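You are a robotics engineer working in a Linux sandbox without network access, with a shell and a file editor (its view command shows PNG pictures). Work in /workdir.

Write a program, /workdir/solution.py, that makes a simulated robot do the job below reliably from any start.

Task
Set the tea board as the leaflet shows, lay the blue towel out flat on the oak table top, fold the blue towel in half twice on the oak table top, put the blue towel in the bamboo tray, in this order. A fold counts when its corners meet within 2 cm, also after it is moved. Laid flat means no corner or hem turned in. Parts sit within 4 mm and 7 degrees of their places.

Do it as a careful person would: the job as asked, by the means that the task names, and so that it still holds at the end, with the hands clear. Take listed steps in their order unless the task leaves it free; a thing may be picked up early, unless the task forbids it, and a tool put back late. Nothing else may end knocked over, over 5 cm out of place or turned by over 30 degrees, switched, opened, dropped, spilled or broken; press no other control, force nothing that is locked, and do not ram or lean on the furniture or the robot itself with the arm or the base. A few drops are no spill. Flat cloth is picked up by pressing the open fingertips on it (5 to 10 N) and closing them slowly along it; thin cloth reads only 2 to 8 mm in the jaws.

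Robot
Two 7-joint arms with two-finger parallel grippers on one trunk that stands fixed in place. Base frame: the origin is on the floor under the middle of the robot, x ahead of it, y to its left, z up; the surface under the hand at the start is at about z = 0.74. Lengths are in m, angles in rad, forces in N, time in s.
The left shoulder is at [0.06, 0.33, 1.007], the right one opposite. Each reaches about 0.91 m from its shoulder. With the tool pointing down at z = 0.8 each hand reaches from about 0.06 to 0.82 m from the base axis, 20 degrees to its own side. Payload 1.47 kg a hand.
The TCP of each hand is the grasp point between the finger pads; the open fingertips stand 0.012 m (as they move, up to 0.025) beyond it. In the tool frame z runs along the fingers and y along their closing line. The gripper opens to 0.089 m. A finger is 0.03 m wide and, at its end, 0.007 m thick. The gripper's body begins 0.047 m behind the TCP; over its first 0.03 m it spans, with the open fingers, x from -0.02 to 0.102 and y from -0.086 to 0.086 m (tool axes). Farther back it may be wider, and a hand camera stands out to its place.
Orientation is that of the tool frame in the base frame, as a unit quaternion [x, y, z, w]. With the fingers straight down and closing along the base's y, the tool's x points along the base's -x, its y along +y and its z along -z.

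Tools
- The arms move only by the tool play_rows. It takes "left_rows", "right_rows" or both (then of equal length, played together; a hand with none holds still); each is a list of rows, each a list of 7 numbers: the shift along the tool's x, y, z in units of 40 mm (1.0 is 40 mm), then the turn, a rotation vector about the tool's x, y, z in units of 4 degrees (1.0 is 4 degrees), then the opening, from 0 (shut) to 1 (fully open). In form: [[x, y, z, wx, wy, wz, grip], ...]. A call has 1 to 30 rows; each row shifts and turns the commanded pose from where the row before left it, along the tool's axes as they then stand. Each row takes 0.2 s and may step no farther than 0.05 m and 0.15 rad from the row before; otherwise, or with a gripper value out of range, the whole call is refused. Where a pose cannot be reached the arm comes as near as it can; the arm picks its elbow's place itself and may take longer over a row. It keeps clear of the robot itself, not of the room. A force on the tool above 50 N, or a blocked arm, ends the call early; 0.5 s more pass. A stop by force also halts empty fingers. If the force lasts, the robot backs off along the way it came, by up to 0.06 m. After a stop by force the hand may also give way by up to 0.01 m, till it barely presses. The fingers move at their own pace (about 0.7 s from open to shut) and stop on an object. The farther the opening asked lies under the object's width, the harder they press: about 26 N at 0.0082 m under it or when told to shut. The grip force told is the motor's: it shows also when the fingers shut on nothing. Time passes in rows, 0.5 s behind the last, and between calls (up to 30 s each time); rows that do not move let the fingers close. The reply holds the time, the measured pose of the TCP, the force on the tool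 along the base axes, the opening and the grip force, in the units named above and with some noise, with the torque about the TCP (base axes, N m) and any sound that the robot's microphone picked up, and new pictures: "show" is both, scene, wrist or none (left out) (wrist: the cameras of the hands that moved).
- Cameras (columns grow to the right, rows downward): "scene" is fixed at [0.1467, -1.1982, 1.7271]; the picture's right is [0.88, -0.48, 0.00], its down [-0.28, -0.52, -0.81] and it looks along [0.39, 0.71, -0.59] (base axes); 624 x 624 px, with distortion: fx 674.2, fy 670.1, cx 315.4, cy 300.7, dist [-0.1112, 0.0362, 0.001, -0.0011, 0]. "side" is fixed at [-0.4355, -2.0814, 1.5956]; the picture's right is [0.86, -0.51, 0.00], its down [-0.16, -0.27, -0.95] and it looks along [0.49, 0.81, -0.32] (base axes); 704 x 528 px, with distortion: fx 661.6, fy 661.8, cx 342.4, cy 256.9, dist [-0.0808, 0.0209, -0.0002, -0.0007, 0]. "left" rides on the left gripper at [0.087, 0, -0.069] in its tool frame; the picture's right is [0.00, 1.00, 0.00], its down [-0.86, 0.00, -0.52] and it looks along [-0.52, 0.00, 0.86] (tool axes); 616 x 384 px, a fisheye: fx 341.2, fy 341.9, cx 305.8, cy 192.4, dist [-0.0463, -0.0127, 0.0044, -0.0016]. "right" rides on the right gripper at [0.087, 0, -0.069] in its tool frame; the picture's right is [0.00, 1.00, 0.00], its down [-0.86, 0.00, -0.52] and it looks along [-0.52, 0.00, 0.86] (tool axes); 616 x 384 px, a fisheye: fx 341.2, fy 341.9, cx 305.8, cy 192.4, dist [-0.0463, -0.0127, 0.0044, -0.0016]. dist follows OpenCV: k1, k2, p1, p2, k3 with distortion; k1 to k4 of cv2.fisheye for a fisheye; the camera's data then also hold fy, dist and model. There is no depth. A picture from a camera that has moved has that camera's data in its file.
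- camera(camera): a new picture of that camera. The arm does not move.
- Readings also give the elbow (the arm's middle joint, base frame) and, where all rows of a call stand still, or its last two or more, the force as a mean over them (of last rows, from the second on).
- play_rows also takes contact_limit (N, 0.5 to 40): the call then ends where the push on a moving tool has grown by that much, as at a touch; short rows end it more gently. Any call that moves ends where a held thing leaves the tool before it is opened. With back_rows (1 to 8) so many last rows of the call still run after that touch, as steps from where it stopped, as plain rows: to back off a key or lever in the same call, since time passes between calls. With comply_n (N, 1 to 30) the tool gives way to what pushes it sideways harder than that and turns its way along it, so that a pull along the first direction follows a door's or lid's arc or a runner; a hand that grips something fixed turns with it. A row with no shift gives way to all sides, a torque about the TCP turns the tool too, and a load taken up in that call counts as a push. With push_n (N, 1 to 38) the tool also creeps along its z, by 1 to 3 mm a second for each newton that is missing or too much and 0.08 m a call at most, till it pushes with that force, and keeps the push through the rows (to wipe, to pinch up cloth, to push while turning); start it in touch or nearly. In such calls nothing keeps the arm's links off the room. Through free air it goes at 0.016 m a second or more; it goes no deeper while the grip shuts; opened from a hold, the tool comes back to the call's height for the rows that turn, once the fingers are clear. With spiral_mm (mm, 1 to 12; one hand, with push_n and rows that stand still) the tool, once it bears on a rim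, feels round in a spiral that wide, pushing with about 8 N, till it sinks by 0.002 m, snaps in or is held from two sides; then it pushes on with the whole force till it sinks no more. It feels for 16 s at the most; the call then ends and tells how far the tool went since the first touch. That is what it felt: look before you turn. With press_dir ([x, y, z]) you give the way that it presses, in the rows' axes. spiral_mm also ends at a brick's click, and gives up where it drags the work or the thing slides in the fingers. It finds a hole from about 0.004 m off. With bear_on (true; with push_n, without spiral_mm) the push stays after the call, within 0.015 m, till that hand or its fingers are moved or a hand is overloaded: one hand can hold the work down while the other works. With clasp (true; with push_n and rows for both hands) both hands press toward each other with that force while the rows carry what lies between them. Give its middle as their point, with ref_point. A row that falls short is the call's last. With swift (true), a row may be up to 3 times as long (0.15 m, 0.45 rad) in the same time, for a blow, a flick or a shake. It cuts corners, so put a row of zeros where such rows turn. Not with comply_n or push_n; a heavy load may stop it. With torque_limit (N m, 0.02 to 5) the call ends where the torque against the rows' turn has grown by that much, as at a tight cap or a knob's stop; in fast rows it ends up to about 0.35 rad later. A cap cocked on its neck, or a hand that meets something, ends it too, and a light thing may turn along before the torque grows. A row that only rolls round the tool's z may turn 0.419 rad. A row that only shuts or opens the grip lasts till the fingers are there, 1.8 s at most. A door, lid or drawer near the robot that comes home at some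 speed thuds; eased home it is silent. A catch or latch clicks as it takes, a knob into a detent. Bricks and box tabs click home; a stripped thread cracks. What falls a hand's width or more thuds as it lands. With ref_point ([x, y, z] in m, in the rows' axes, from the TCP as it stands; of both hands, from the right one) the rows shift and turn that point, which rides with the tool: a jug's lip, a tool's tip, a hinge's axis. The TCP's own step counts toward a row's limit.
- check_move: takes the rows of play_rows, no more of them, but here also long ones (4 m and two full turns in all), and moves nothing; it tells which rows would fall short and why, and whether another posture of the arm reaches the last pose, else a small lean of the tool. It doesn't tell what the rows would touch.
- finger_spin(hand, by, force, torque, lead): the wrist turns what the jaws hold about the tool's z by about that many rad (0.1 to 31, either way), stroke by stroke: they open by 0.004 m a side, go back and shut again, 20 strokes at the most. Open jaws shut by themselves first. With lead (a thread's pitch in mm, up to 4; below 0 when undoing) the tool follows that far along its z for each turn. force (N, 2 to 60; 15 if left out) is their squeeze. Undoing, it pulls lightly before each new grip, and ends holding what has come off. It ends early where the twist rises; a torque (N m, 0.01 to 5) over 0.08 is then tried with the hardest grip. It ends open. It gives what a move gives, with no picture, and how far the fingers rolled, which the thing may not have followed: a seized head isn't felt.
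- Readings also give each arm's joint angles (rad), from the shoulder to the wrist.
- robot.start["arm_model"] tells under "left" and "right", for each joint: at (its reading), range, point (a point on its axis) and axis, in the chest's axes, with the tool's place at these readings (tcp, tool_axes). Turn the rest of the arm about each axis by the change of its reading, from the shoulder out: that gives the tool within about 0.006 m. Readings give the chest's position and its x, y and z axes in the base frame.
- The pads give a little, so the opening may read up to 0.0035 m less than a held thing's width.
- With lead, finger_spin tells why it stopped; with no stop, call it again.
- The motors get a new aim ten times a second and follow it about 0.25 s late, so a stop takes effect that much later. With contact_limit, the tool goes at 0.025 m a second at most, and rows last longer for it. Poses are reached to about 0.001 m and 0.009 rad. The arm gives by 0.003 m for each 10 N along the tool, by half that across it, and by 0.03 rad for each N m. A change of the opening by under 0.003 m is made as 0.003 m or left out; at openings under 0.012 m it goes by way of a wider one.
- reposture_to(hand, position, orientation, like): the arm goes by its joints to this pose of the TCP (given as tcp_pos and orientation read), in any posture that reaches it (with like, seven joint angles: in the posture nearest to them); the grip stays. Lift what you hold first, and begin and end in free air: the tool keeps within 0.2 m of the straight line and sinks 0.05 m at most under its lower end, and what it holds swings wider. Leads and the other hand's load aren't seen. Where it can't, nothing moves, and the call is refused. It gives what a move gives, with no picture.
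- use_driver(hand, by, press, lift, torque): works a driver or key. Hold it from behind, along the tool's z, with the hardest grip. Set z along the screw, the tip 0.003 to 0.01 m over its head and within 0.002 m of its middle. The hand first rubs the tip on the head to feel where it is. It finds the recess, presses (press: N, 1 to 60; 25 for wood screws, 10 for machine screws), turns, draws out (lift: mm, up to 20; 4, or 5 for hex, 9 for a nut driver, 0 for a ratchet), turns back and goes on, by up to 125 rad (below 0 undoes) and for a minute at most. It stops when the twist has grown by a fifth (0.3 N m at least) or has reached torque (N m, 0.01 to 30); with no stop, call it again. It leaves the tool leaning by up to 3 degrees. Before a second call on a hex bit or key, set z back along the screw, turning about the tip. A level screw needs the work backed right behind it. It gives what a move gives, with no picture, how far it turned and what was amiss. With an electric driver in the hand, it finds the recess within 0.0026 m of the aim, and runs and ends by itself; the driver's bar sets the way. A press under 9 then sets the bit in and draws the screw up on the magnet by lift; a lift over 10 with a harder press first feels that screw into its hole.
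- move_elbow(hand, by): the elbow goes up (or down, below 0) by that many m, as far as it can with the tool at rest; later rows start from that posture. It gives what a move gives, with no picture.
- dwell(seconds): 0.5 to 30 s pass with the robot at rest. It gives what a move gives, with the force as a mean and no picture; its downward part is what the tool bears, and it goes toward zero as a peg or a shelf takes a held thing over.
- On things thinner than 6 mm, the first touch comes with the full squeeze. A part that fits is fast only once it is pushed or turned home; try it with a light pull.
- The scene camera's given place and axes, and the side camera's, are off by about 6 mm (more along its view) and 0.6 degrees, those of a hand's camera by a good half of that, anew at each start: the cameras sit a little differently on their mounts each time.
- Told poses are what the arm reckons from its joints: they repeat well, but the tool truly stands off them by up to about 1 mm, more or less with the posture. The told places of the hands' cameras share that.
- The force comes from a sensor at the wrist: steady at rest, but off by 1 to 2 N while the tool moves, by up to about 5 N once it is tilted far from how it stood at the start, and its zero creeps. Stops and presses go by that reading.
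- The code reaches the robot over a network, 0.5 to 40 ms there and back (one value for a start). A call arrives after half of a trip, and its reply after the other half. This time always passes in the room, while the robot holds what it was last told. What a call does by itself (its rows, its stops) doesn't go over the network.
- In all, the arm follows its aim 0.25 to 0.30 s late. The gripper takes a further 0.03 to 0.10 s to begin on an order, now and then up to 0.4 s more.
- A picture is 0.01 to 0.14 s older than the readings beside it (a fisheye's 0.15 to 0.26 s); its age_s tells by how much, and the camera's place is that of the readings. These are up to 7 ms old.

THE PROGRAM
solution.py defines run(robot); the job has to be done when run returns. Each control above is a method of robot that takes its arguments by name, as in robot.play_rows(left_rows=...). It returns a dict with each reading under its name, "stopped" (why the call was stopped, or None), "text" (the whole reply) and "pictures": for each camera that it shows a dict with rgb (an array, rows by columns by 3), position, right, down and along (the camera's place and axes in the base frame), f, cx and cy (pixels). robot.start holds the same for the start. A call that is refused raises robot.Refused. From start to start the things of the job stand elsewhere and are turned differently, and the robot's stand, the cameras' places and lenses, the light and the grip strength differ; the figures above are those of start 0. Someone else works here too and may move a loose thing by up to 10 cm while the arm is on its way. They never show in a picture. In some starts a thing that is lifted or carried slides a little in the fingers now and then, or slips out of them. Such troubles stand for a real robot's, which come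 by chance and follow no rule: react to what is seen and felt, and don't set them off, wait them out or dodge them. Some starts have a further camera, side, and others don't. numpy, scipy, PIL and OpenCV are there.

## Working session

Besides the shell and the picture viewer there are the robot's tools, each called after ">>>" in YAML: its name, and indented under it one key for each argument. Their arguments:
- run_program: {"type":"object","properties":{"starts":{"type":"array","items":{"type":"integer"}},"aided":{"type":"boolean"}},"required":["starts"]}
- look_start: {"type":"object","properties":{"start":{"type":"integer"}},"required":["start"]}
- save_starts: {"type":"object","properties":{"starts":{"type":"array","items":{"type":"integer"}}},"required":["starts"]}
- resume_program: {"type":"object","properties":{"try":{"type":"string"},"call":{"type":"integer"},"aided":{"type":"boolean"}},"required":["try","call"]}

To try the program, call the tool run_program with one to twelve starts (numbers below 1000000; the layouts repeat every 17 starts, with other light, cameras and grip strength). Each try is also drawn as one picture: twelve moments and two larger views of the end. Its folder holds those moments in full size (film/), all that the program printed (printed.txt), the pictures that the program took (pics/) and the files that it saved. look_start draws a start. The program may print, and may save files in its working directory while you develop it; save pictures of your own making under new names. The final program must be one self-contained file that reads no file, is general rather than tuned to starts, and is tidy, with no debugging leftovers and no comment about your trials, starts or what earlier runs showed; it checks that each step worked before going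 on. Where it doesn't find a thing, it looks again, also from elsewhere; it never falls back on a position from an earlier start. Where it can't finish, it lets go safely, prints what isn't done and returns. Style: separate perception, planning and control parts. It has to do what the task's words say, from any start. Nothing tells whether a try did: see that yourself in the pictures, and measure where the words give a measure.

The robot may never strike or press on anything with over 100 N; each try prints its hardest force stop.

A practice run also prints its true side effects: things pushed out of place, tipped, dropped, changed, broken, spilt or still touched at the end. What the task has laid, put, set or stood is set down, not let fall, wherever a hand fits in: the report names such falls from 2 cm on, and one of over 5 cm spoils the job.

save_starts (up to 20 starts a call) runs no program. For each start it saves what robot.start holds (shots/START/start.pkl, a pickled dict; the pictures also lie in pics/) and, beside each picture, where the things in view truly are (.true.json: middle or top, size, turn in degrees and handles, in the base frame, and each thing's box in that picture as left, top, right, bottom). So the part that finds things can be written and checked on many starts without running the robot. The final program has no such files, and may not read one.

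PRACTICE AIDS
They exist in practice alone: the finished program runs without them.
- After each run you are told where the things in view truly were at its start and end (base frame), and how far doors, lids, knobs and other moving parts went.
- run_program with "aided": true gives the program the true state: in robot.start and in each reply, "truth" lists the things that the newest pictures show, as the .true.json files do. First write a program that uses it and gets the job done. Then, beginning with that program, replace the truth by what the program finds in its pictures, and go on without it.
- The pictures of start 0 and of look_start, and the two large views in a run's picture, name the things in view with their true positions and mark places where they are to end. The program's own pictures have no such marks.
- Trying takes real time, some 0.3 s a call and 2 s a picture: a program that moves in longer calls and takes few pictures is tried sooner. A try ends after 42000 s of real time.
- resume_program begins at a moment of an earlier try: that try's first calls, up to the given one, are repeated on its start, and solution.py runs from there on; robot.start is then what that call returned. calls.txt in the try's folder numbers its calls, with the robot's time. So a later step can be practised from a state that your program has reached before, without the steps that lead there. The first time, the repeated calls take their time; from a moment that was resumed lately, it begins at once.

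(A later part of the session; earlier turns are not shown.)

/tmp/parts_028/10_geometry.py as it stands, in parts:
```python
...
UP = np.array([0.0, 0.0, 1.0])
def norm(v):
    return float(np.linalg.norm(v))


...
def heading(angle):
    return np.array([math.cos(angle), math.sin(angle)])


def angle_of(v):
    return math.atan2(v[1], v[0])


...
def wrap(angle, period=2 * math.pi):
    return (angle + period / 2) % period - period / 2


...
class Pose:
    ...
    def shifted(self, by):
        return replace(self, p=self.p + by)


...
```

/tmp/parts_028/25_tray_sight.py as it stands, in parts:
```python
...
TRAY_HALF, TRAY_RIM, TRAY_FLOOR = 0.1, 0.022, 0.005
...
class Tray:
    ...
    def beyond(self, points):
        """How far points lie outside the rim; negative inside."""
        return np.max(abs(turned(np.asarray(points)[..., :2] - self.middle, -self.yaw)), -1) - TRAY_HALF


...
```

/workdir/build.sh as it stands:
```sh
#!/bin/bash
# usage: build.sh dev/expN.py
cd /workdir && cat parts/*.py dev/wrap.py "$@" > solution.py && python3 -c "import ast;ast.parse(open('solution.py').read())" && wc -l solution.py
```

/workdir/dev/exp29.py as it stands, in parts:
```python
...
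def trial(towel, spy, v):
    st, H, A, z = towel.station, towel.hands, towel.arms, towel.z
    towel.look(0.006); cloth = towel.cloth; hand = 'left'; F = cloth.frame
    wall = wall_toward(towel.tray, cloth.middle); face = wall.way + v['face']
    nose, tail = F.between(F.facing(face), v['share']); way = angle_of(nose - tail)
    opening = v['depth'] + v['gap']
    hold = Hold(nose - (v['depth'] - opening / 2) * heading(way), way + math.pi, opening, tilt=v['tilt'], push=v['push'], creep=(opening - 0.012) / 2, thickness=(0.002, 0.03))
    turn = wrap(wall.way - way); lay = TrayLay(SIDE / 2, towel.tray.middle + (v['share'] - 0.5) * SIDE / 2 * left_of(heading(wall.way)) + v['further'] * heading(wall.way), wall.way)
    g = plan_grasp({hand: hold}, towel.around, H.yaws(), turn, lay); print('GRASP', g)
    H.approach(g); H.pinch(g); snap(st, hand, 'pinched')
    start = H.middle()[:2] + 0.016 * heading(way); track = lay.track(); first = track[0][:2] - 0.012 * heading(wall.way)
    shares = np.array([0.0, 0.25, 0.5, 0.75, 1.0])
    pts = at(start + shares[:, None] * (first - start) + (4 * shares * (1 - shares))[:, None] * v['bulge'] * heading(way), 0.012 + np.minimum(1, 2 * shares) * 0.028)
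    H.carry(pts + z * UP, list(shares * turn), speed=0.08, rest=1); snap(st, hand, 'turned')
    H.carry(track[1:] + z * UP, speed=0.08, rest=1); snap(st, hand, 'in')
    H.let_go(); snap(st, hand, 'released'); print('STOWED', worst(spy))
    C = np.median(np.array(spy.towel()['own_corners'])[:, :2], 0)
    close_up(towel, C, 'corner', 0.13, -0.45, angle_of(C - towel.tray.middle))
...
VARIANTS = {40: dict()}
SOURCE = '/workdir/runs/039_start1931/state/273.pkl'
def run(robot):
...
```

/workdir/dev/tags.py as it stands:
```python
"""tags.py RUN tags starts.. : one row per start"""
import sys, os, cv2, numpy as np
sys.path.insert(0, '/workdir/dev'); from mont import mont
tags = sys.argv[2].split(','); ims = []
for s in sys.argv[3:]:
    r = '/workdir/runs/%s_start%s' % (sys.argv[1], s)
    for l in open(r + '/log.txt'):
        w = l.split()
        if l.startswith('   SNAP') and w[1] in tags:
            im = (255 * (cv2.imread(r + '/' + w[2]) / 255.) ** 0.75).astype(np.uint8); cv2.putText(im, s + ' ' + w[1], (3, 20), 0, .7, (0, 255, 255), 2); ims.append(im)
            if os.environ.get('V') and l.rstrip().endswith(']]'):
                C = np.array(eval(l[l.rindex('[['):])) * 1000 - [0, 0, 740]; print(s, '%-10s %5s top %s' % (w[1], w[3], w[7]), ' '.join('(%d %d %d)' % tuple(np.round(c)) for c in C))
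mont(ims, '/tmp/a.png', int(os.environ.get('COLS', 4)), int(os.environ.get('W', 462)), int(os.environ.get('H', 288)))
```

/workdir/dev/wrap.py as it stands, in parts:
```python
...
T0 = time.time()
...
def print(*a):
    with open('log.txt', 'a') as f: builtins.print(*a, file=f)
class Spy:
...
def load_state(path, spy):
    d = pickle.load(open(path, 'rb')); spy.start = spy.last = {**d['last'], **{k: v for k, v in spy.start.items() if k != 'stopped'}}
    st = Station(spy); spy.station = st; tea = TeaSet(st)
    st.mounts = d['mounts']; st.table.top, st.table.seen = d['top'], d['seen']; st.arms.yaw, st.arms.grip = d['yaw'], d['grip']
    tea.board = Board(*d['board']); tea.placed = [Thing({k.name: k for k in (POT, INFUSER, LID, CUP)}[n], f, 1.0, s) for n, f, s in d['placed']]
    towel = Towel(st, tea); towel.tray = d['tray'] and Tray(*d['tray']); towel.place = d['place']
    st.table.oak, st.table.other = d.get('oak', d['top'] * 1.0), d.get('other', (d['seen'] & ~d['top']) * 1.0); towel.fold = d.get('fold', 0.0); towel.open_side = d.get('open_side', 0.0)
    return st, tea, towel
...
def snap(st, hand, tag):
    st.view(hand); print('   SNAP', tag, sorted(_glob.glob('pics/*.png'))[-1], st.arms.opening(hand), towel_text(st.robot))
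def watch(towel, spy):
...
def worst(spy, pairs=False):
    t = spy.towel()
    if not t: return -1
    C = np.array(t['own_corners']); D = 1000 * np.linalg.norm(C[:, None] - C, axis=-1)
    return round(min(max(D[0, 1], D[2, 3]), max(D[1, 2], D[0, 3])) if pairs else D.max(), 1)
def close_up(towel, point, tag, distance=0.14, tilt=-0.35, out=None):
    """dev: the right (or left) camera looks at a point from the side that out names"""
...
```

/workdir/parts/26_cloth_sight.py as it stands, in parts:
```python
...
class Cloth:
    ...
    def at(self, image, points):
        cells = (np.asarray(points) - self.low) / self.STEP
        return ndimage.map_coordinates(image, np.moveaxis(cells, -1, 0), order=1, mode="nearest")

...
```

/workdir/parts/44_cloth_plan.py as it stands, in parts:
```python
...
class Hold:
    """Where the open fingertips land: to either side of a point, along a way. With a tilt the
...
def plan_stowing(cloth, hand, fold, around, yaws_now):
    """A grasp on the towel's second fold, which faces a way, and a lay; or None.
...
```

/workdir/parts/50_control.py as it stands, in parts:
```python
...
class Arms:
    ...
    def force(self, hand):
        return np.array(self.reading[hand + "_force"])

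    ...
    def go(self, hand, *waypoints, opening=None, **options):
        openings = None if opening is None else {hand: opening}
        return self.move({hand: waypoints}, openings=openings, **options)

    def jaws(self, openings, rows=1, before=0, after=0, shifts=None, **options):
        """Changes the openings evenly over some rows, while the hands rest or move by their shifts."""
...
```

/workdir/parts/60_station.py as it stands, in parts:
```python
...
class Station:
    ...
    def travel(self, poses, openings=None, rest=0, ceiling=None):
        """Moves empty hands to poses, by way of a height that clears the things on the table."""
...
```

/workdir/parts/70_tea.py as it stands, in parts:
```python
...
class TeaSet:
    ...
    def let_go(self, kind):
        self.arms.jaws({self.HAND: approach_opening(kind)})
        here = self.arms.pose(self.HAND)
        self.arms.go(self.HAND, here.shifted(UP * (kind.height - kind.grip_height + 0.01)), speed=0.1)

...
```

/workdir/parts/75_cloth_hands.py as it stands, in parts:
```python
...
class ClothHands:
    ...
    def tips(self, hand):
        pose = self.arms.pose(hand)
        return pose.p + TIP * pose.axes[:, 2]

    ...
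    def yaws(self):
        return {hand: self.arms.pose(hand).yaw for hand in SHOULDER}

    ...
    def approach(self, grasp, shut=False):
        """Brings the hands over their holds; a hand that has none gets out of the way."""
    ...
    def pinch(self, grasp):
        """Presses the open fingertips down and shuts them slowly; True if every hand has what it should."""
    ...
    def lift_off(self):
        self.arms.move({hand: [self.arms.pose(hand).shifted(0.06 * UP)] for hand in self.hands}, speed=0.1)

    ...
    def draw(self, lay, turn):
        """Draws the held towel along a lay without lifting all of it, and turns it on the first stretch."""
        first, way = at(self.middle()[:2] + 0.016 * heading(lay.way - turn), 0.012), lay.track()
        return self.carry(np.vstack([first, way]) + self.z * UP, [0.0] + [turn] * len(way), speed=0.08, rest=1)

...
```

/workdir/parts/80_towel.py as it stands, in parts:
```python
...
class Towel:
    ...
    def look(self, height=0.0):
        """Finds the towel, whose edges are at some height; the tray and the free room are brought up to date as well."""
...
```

View /tmp/a.png

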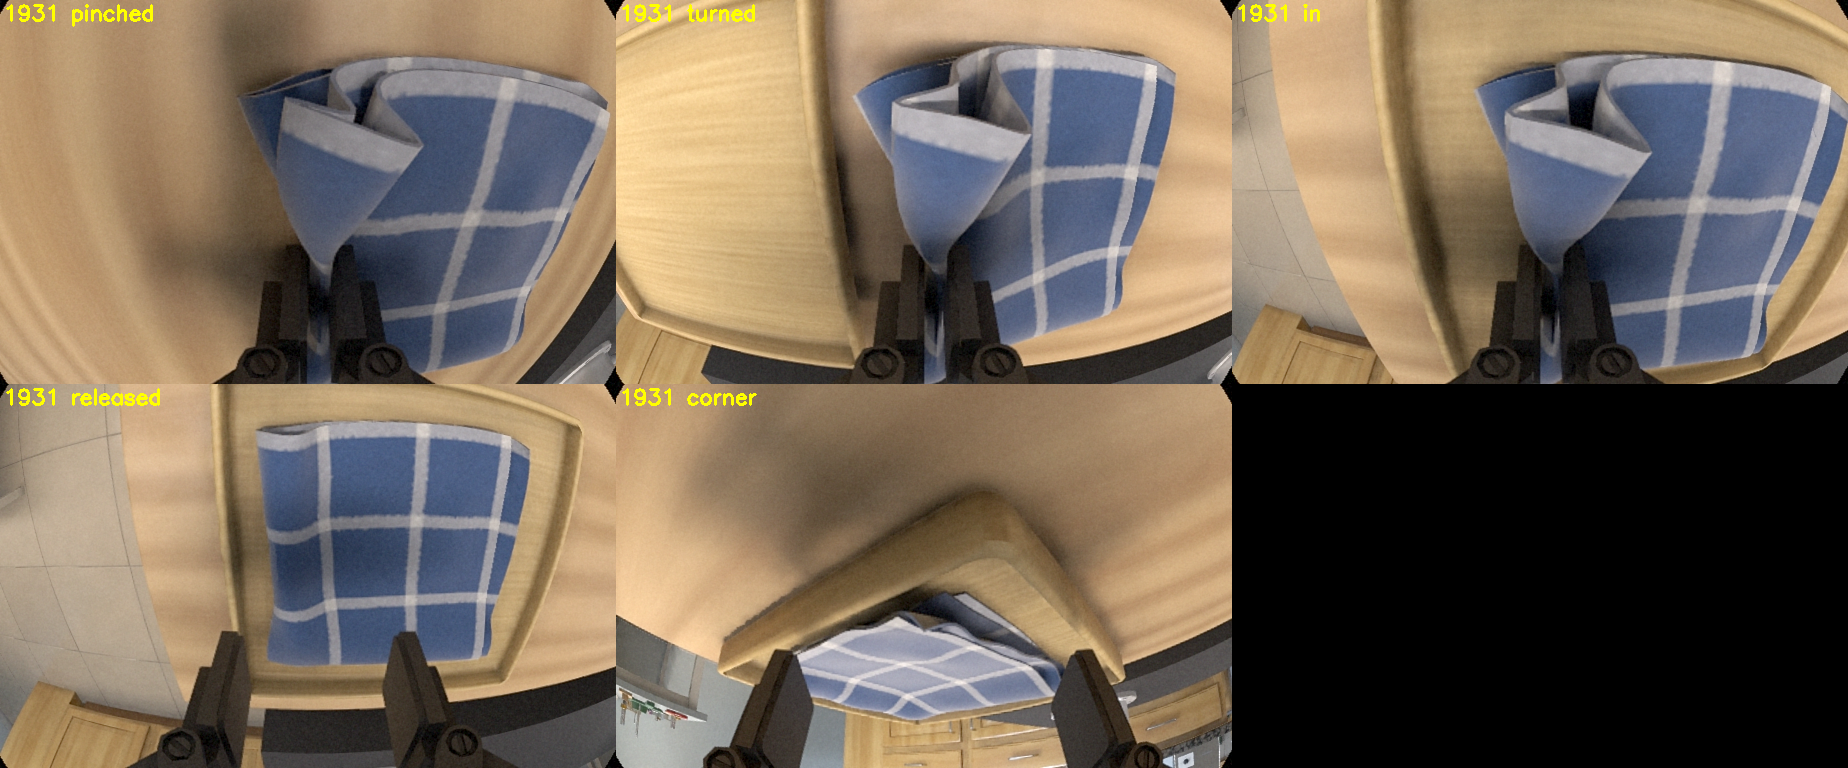

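```bash
cd /workdir && cat > dev/exp30.py <<'EOF'
RUN = int(os.getcwd().split('/')[-1].split('_')[0]) if os.getcwd().split('/')[-1][:3].isdigit() else 0
def corners(spy): return np.array(spy.towel()['own_corners'])
def stroke(towel, spy, point, by, push, tag, opening=0.0):
    st, H, A, z = towel.station, towel.hands, towel.arms, towel.z
    hand = 'left'; floor = z + TRAY_FLOOR * (towel.tray.beyond(point) < 0)
    yaw = A.pose(hand).yaw; yaw += wrap(angle_of(by) + math.pi / 2 * (opening == 0) - yaw, math.pi)
    pose = Hold(point, 0.0, opening).pose(yaw, floor)
    st.travel({hand: pose.shifted(0.035 * UP)}, {hand: opening}, rest=1, ceiling=0.09); H.hands = [hand]
    A.go(hand, pose.shifted(0.006 * UP), speed=0.025, contact_limit=5)
    A.jaws({hand: opening}, rows=max(2, round(norm(by) / 0.004)), before=3, after=1, push_n=push, shifts={hand: at(by, 0.0)})
    print('  FEEL', A.force(hand), H.tips(hand)[2] - floor); snap(st, hand, tag + 'down')
    H.lift_off(); snap(st, hand, tag); print('STROKED', tag, by, worst(spy))
def trial(towel, spy, v):
    st, H, A, z = towel.station, towel.hands, towel.arms, towel.z
    towel.look(0.006); cloth = towel.cloth; hand = 'left'
    g, lay = plan_stowing(cloth, hand, math.pi / 2, towel.around, H.yaws()); lay.middle = lay.middle + 0.008 * heading(lay.way)
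    H.approach(g); H.pinch(g); snap(st, hand, 'pinched')
    H.draw(lay, g.turn); H.let_go(); snap(st, hand, 'released'); print('STOWED', worst(spy))
    back = -heading(lay.way)
    for k in range(v['strokes']):
        C = corners(spy)[:, :2]; short = (C[[1, 2]].mean(0) - C[[0, 3]].mean(0)) @ back; print('SHORT', short)
        stroke(towel, spy, lay.middle + v['along'] * back, back * max(0.004, short + 0.003), v['push'], 's%d' % k, v['opening'])
    C = np.median(corners(spy)[:, :2], 0)
    close_up(towel, C, 'corner', 0.13, -0.45, angle_of(C - towel.tray.middle))
BASE = dict(strokes=2, along=0.012, push=4, opening=0.0)
VARIANTS = {41: dict()}
SOURCE = '/workdir/runs/039_start1931/state/273.pkl'
def run(robot):
    spy = Spy(robot)
    st, tea, towel = load_state(SOURCE, spy)
    spy.cloth = True; watch(towel, spy)
    try:
        v = {**BASE, **VARIANTS.get(RUN, {})}; print('VARIANT', v)
        trial(towel, spy, v)
    except Exception as e:
        print(traceback.format_exc()); builtins.print('FAILED', repr(e))
    print('real', time.time() - T0)
EOF
./build.sh dev/exp30.py
```

```text
2548 solution.py
```

>>> resume_program:
  try: "runs/039_start1931"
  call: 273
  aided: true

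```text
start 1931: the program ran to its end; ended at 546 s after 27 calls; force stops 0; side effects: none; picture: runs/041_start1931/film.png
truly, at the start (base frame, m): tea board middle [0.555, -0.304, 0.748], turned -86.0 degrees; clay teapot middle [0.37, -0.434, 0.772], turned 88.0 degrees; tea infuser middle [0.328, -0.306, 0.759], turned -113.0 degrees; teapot lid middle [0.319, 0.04, 0.756], turned 77.0 degrees; tea cup middle [0.302, -0.123, 0.76], turned -64.0 degrees; tea cup middle [0.528, -0.071, 0.76], turned 135.0 degrees; tea cup middle [0.282, -0.202, 0.76], turned -83.0 degrees; tea cup middle [0.388, -0.216, 0.76], turned -105.0 degrees; blue towel middle [0.456, 0.087, 0.758], its own corners [[0.495, 0.136, 0.748], [0.493, 0.02, 0.741], [0.335, 0.015, 0.751], [0.443, 0.21, 0.741]], 34% lying open; oak table top top [0.565, 0.01, 0.74], turned -90.0 degrees; cloth tray top [0.38, 0.36, 0.745], turned -90.0 degrees; bamboo tray middle [0.38, 0.36, 0.751], turned -90.0 degrees; tea set leaflet middle [0.765, -0.234, 0.873], turned -92.0 degrees
truly, at the end (base frame, m): tea board middle [0.555, -0.304, 0.748], turned -86.0 degrees; clay teapot middle [0.551, -0.236, 0.784], turned -86.0 degrees; tea infuser middle [0.551, -0.236, 0.799], turned -114.0 degrees; teapot lid middle [0.551, -0.237, 0.827], turned 76.0 degrees; tea cup middle [0.52, -0.329, 0.772], turned -63.0 degrees; tea cup middle [0.593, -0.325, 0.772], turned 135.0 degrees; tea cup middle [0.524, -0.394, 0.772], turned -84.0 degrees; tea cup middle [0.596, -0.389, 0.772], turned -102.0 degrees; blue towel middle [0.381, 0.349, 0.749], its own corners [[0.312, 0.283, 0.759], [0.313, 0.278, 0.746], [0.312, 0.276, 0.748], [0.315, 0.281, 0.759]], 26% lying open; oak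 table top top [0.565, 0.01, 0.74], turned -90.0 degrees; cloth tray top [0.38, 0.36, 0.745], turned -90.0 degrees; bamboo tray middle [0.38, 0.36, 0.751], turned -90.0 degrees
```

```bash
cd /workdir; grep -E "STOWED|^real|FAIL|Trace|STROKED|SHORT|FEEL|Error" runs/041_start1931/log.txt | cut -c1-200; V=1 COLS=3 W=616 H=384 python3 dev/tags.py 041 pinched,released,s0down,s0,s1down,s1,corner 1931;  python3 dev/folds.py 028 | grep -E "FOLD2|STOW" | cut -c1-170
```

```text
STOWED 14.1
SHORT 0.004996534451262093
  FEEL [0.  1.  2.6] 0.0027002499897504917
STROKED s0 [ 0.0001 -0.008 ] 14.4
SHORT 0.005493170094008626
  FEEL [-0.2  1.1  3. ] 0.0026002499977499927
STROKED s1 [ 0.0001 -0.0085] 14.0
real 353.571750164032
1931 pinched    0.0123 top 0.768 (325 -4 12) (324 0 1) (324 -3 2) (328 -9 12)
1931 released    0.05 top 0.763 (309 297 19) (311 292 6) (309 290 8) (312 295 19)
1931 s0down       0.0 top 0.763 (310 290 19) (312 285 6) (311 283 8) (314 288 19)
1931 s0           0.0 top 0.763 (311 291 19) (312 285 6) (311 283 8) (314 288 19)
1931 s1down       0.0 top 0.763 (312 283 19) (314 278 6) (312 276 8) (315 281 19)
1931 s1           0.0 top 0.763 (312 283 19) (313 278 6) (312 276 8) (315 281 19)
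1931 corner     0.0889 top 0.763 (312 283 19) (313 278 6) (312 276 8) (315 281 19)
   FOLD2 T 18.7 c262 mis 6.0 [153 147 148 154] [11  1  2  3] rag 9 (415 45 2) (417 46 4) (406 61 2) (416 49 1) T40  T6.0
   STOWED T 12.4 c275 mis 5.8 [150 152 148 142] [1 8 2 2] rag 5 (412 197 8) (414 199 10) (405 207 7) (413 199 6) T20  T4.1
   FOLD2 F 143.5 c220 mis inf None (451 -70 5) (364 43 2) (373 22 1) (507 55 1) T52  T7.6 !lay_down
   FOLD2 T 9.9 c231 mis 4.7 [152 147 146 152] [6 4 2 1] rag 7 (270 97 8) (268 96 10) (264 97 11) (265 104 5) T45  T5.0
   STOWED T 7.3 c245 mis 3.6 [149 147 151 146] [4 2 4 2] rag 3 (270 232 12) (267 232 15) (264 233 16) (265 237 10) T20  T4.3
   FOLD2 T 46.3 c378 mis 17.6 [165 147 161 156] [ 5 16  1 16] rag 12 (260 97 1) (275 80 4) (278 82 3) (289 124 1) T50  T4.0
   STOWED T 28.1 c392 mis 15.8 [163 150 152 145] [ 5 19  1 13] rag 14 (260 248 6) (280 232 9) (283 232 8) (280 246 6) T30  T3.3
   FOLD2 T 57.3 c329 mis 32.0 [180 143 158 160] [ 6 10  7 12] rag 9 (324 120 1) (324 150 18) (323 145 21) (348 172 1) T55  T4.8
   STOWED F 35.6 c344 mis 38.6 [186 147 150 150] [ 7 13  7  3] rag 10 (326 267 15) (320 299 23) (318 297 25) (314 300 9) T30  T2.7
   FOLD2 T 37.8 c219 mis 23.4 [171 152 148 154] [ 3 15  4  7] rag 12 (322 201 1) (352 178 1) (341 178 2) (325 193 6) T34  T3.6
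   STOWED T 35.2 c234 mis 23.4 [171 152 148 145] [ 4 16  4  2] rag 13 (317 351 6) (346 331 6) (336 331 8) (321 348 11) T33  T3.2
   FOLD2 T 33.3 c260 mis 26.7 [174 151 155 159] [ 4 19  2 15] rag 15 (277 70 1) (266 95 4) (259 98 3) (271 102 1) T60  T4.0
   STOWED T 35.2 c275 mis 33.6 [181 157 150 146] [ 6 19  4 10] rag 15 (285 214 8) (271 241 9) (265 243 9) (278 242 6) T38  T3.2
   FOLD2 T 16.7 c249 mis 11.8 [159 152 138 153] [6 8 3 5] rag 7 (335 139 1) (336 139 7) (325 150 1) (332 141 1) T33  T5.9
   STOWED T 14.1 c264 mis 5.8 [153 150 146 144] [3 7 2 2] rag 5 (325 290 7) (327 292 14) (317 298 6) (323 291 6) T19  T5.3
   FOLD2 F 168.2 c204 mis inf None (530 90 1) (557 23 6) (412 108 1) (428 95 3) T51  T8.4
   FOLD2 T 27.0 c399 mis 6.8 [153 154 147 154] [ 6 10  7  8] rag 7 (377 145 5) (375 147 6) (365 160 2) (392 159 1) T33  T6.5
```

View /tmp/a.png

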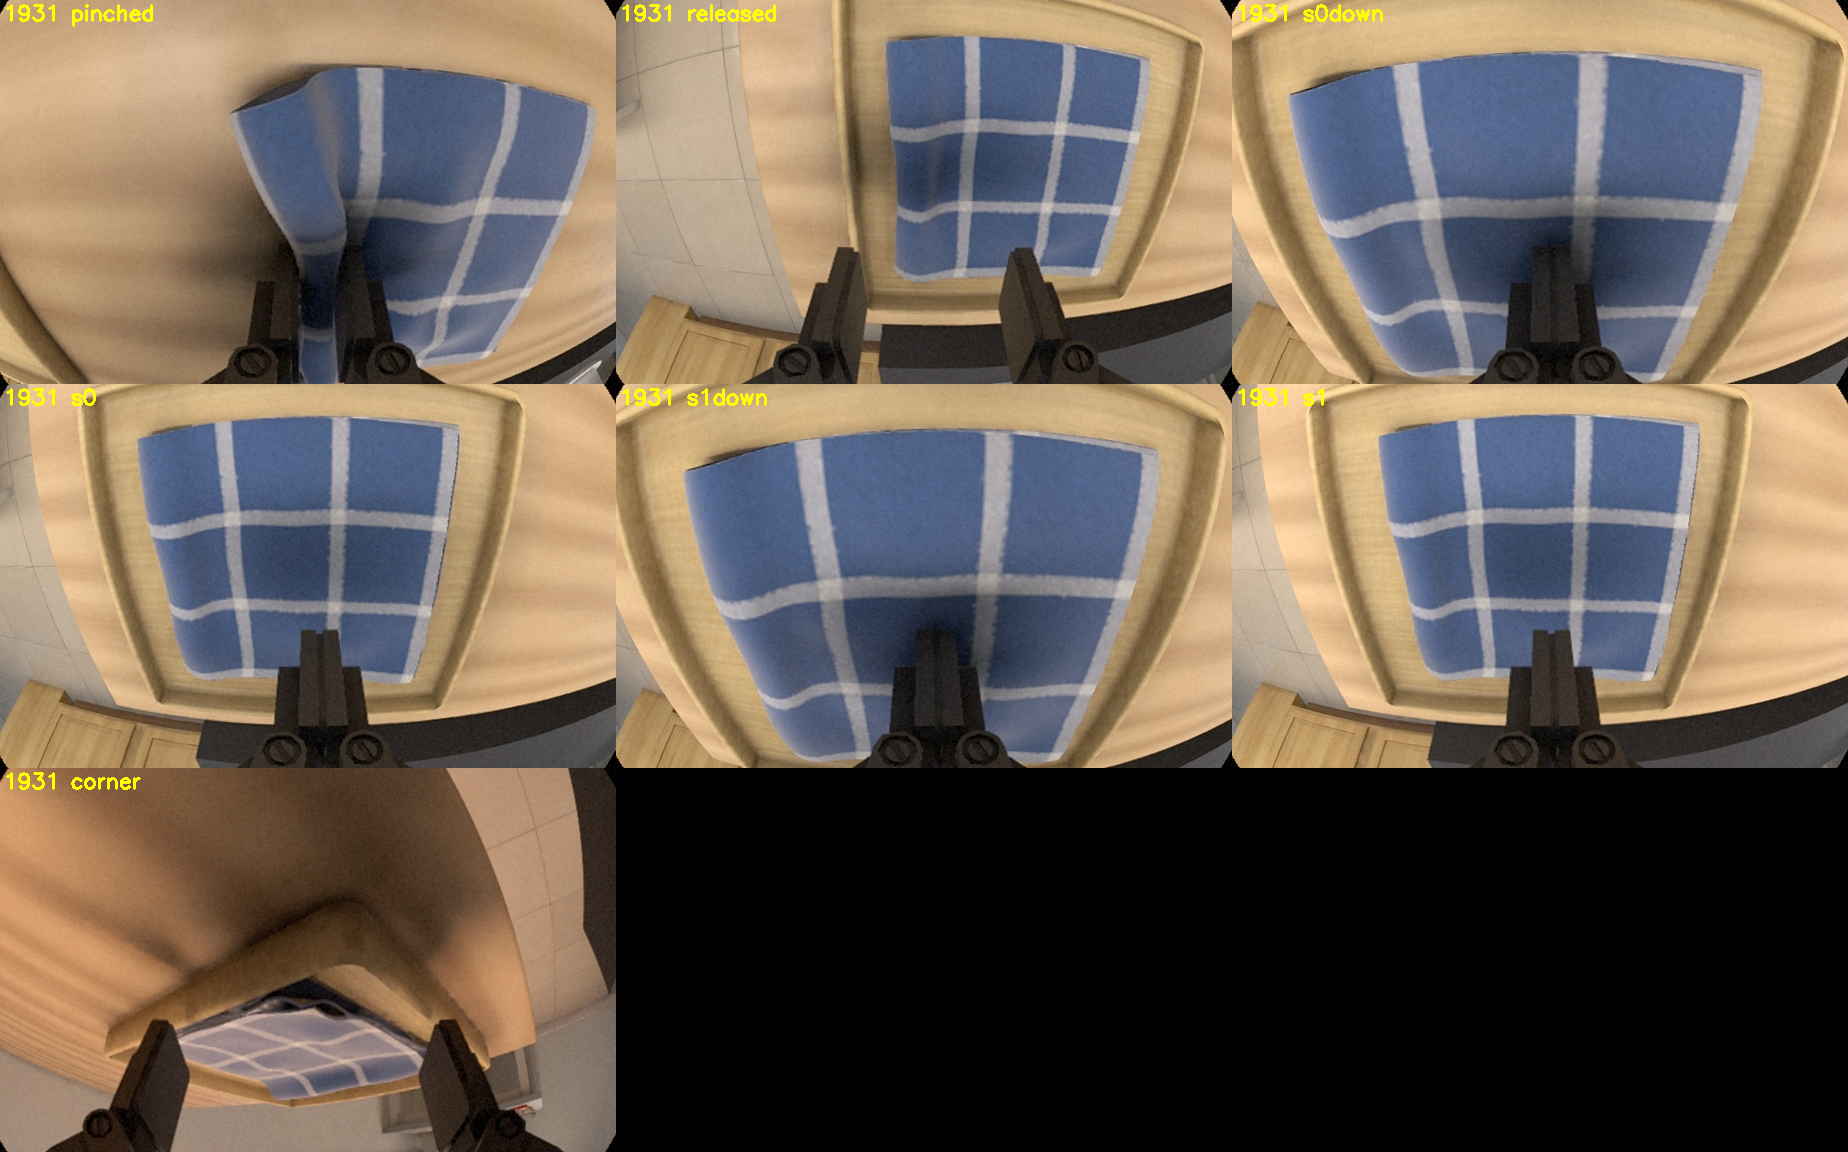

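```bash
cd /workdir && wc -l parts/*.py
```

```text
    16 parts/00_head.py
    87 parts/10_geometry.py
    72 parts/20_view.py
   275 parts/22_tea_sight.py
    90 parts/24_table_sight.py
    61 parts/25_tray_sight.py
   190 parts/26_cloth_sight.py
   168 parts/40_plan.py
   502 parts/44_cloth_plan.py
   136 parts/50_control.py
    70 parts/60_station.py
   311 parts/70_tea.py
   175 parts/75_cloth_hands.py
   241 parts/80_towel.py
  2394 total
```

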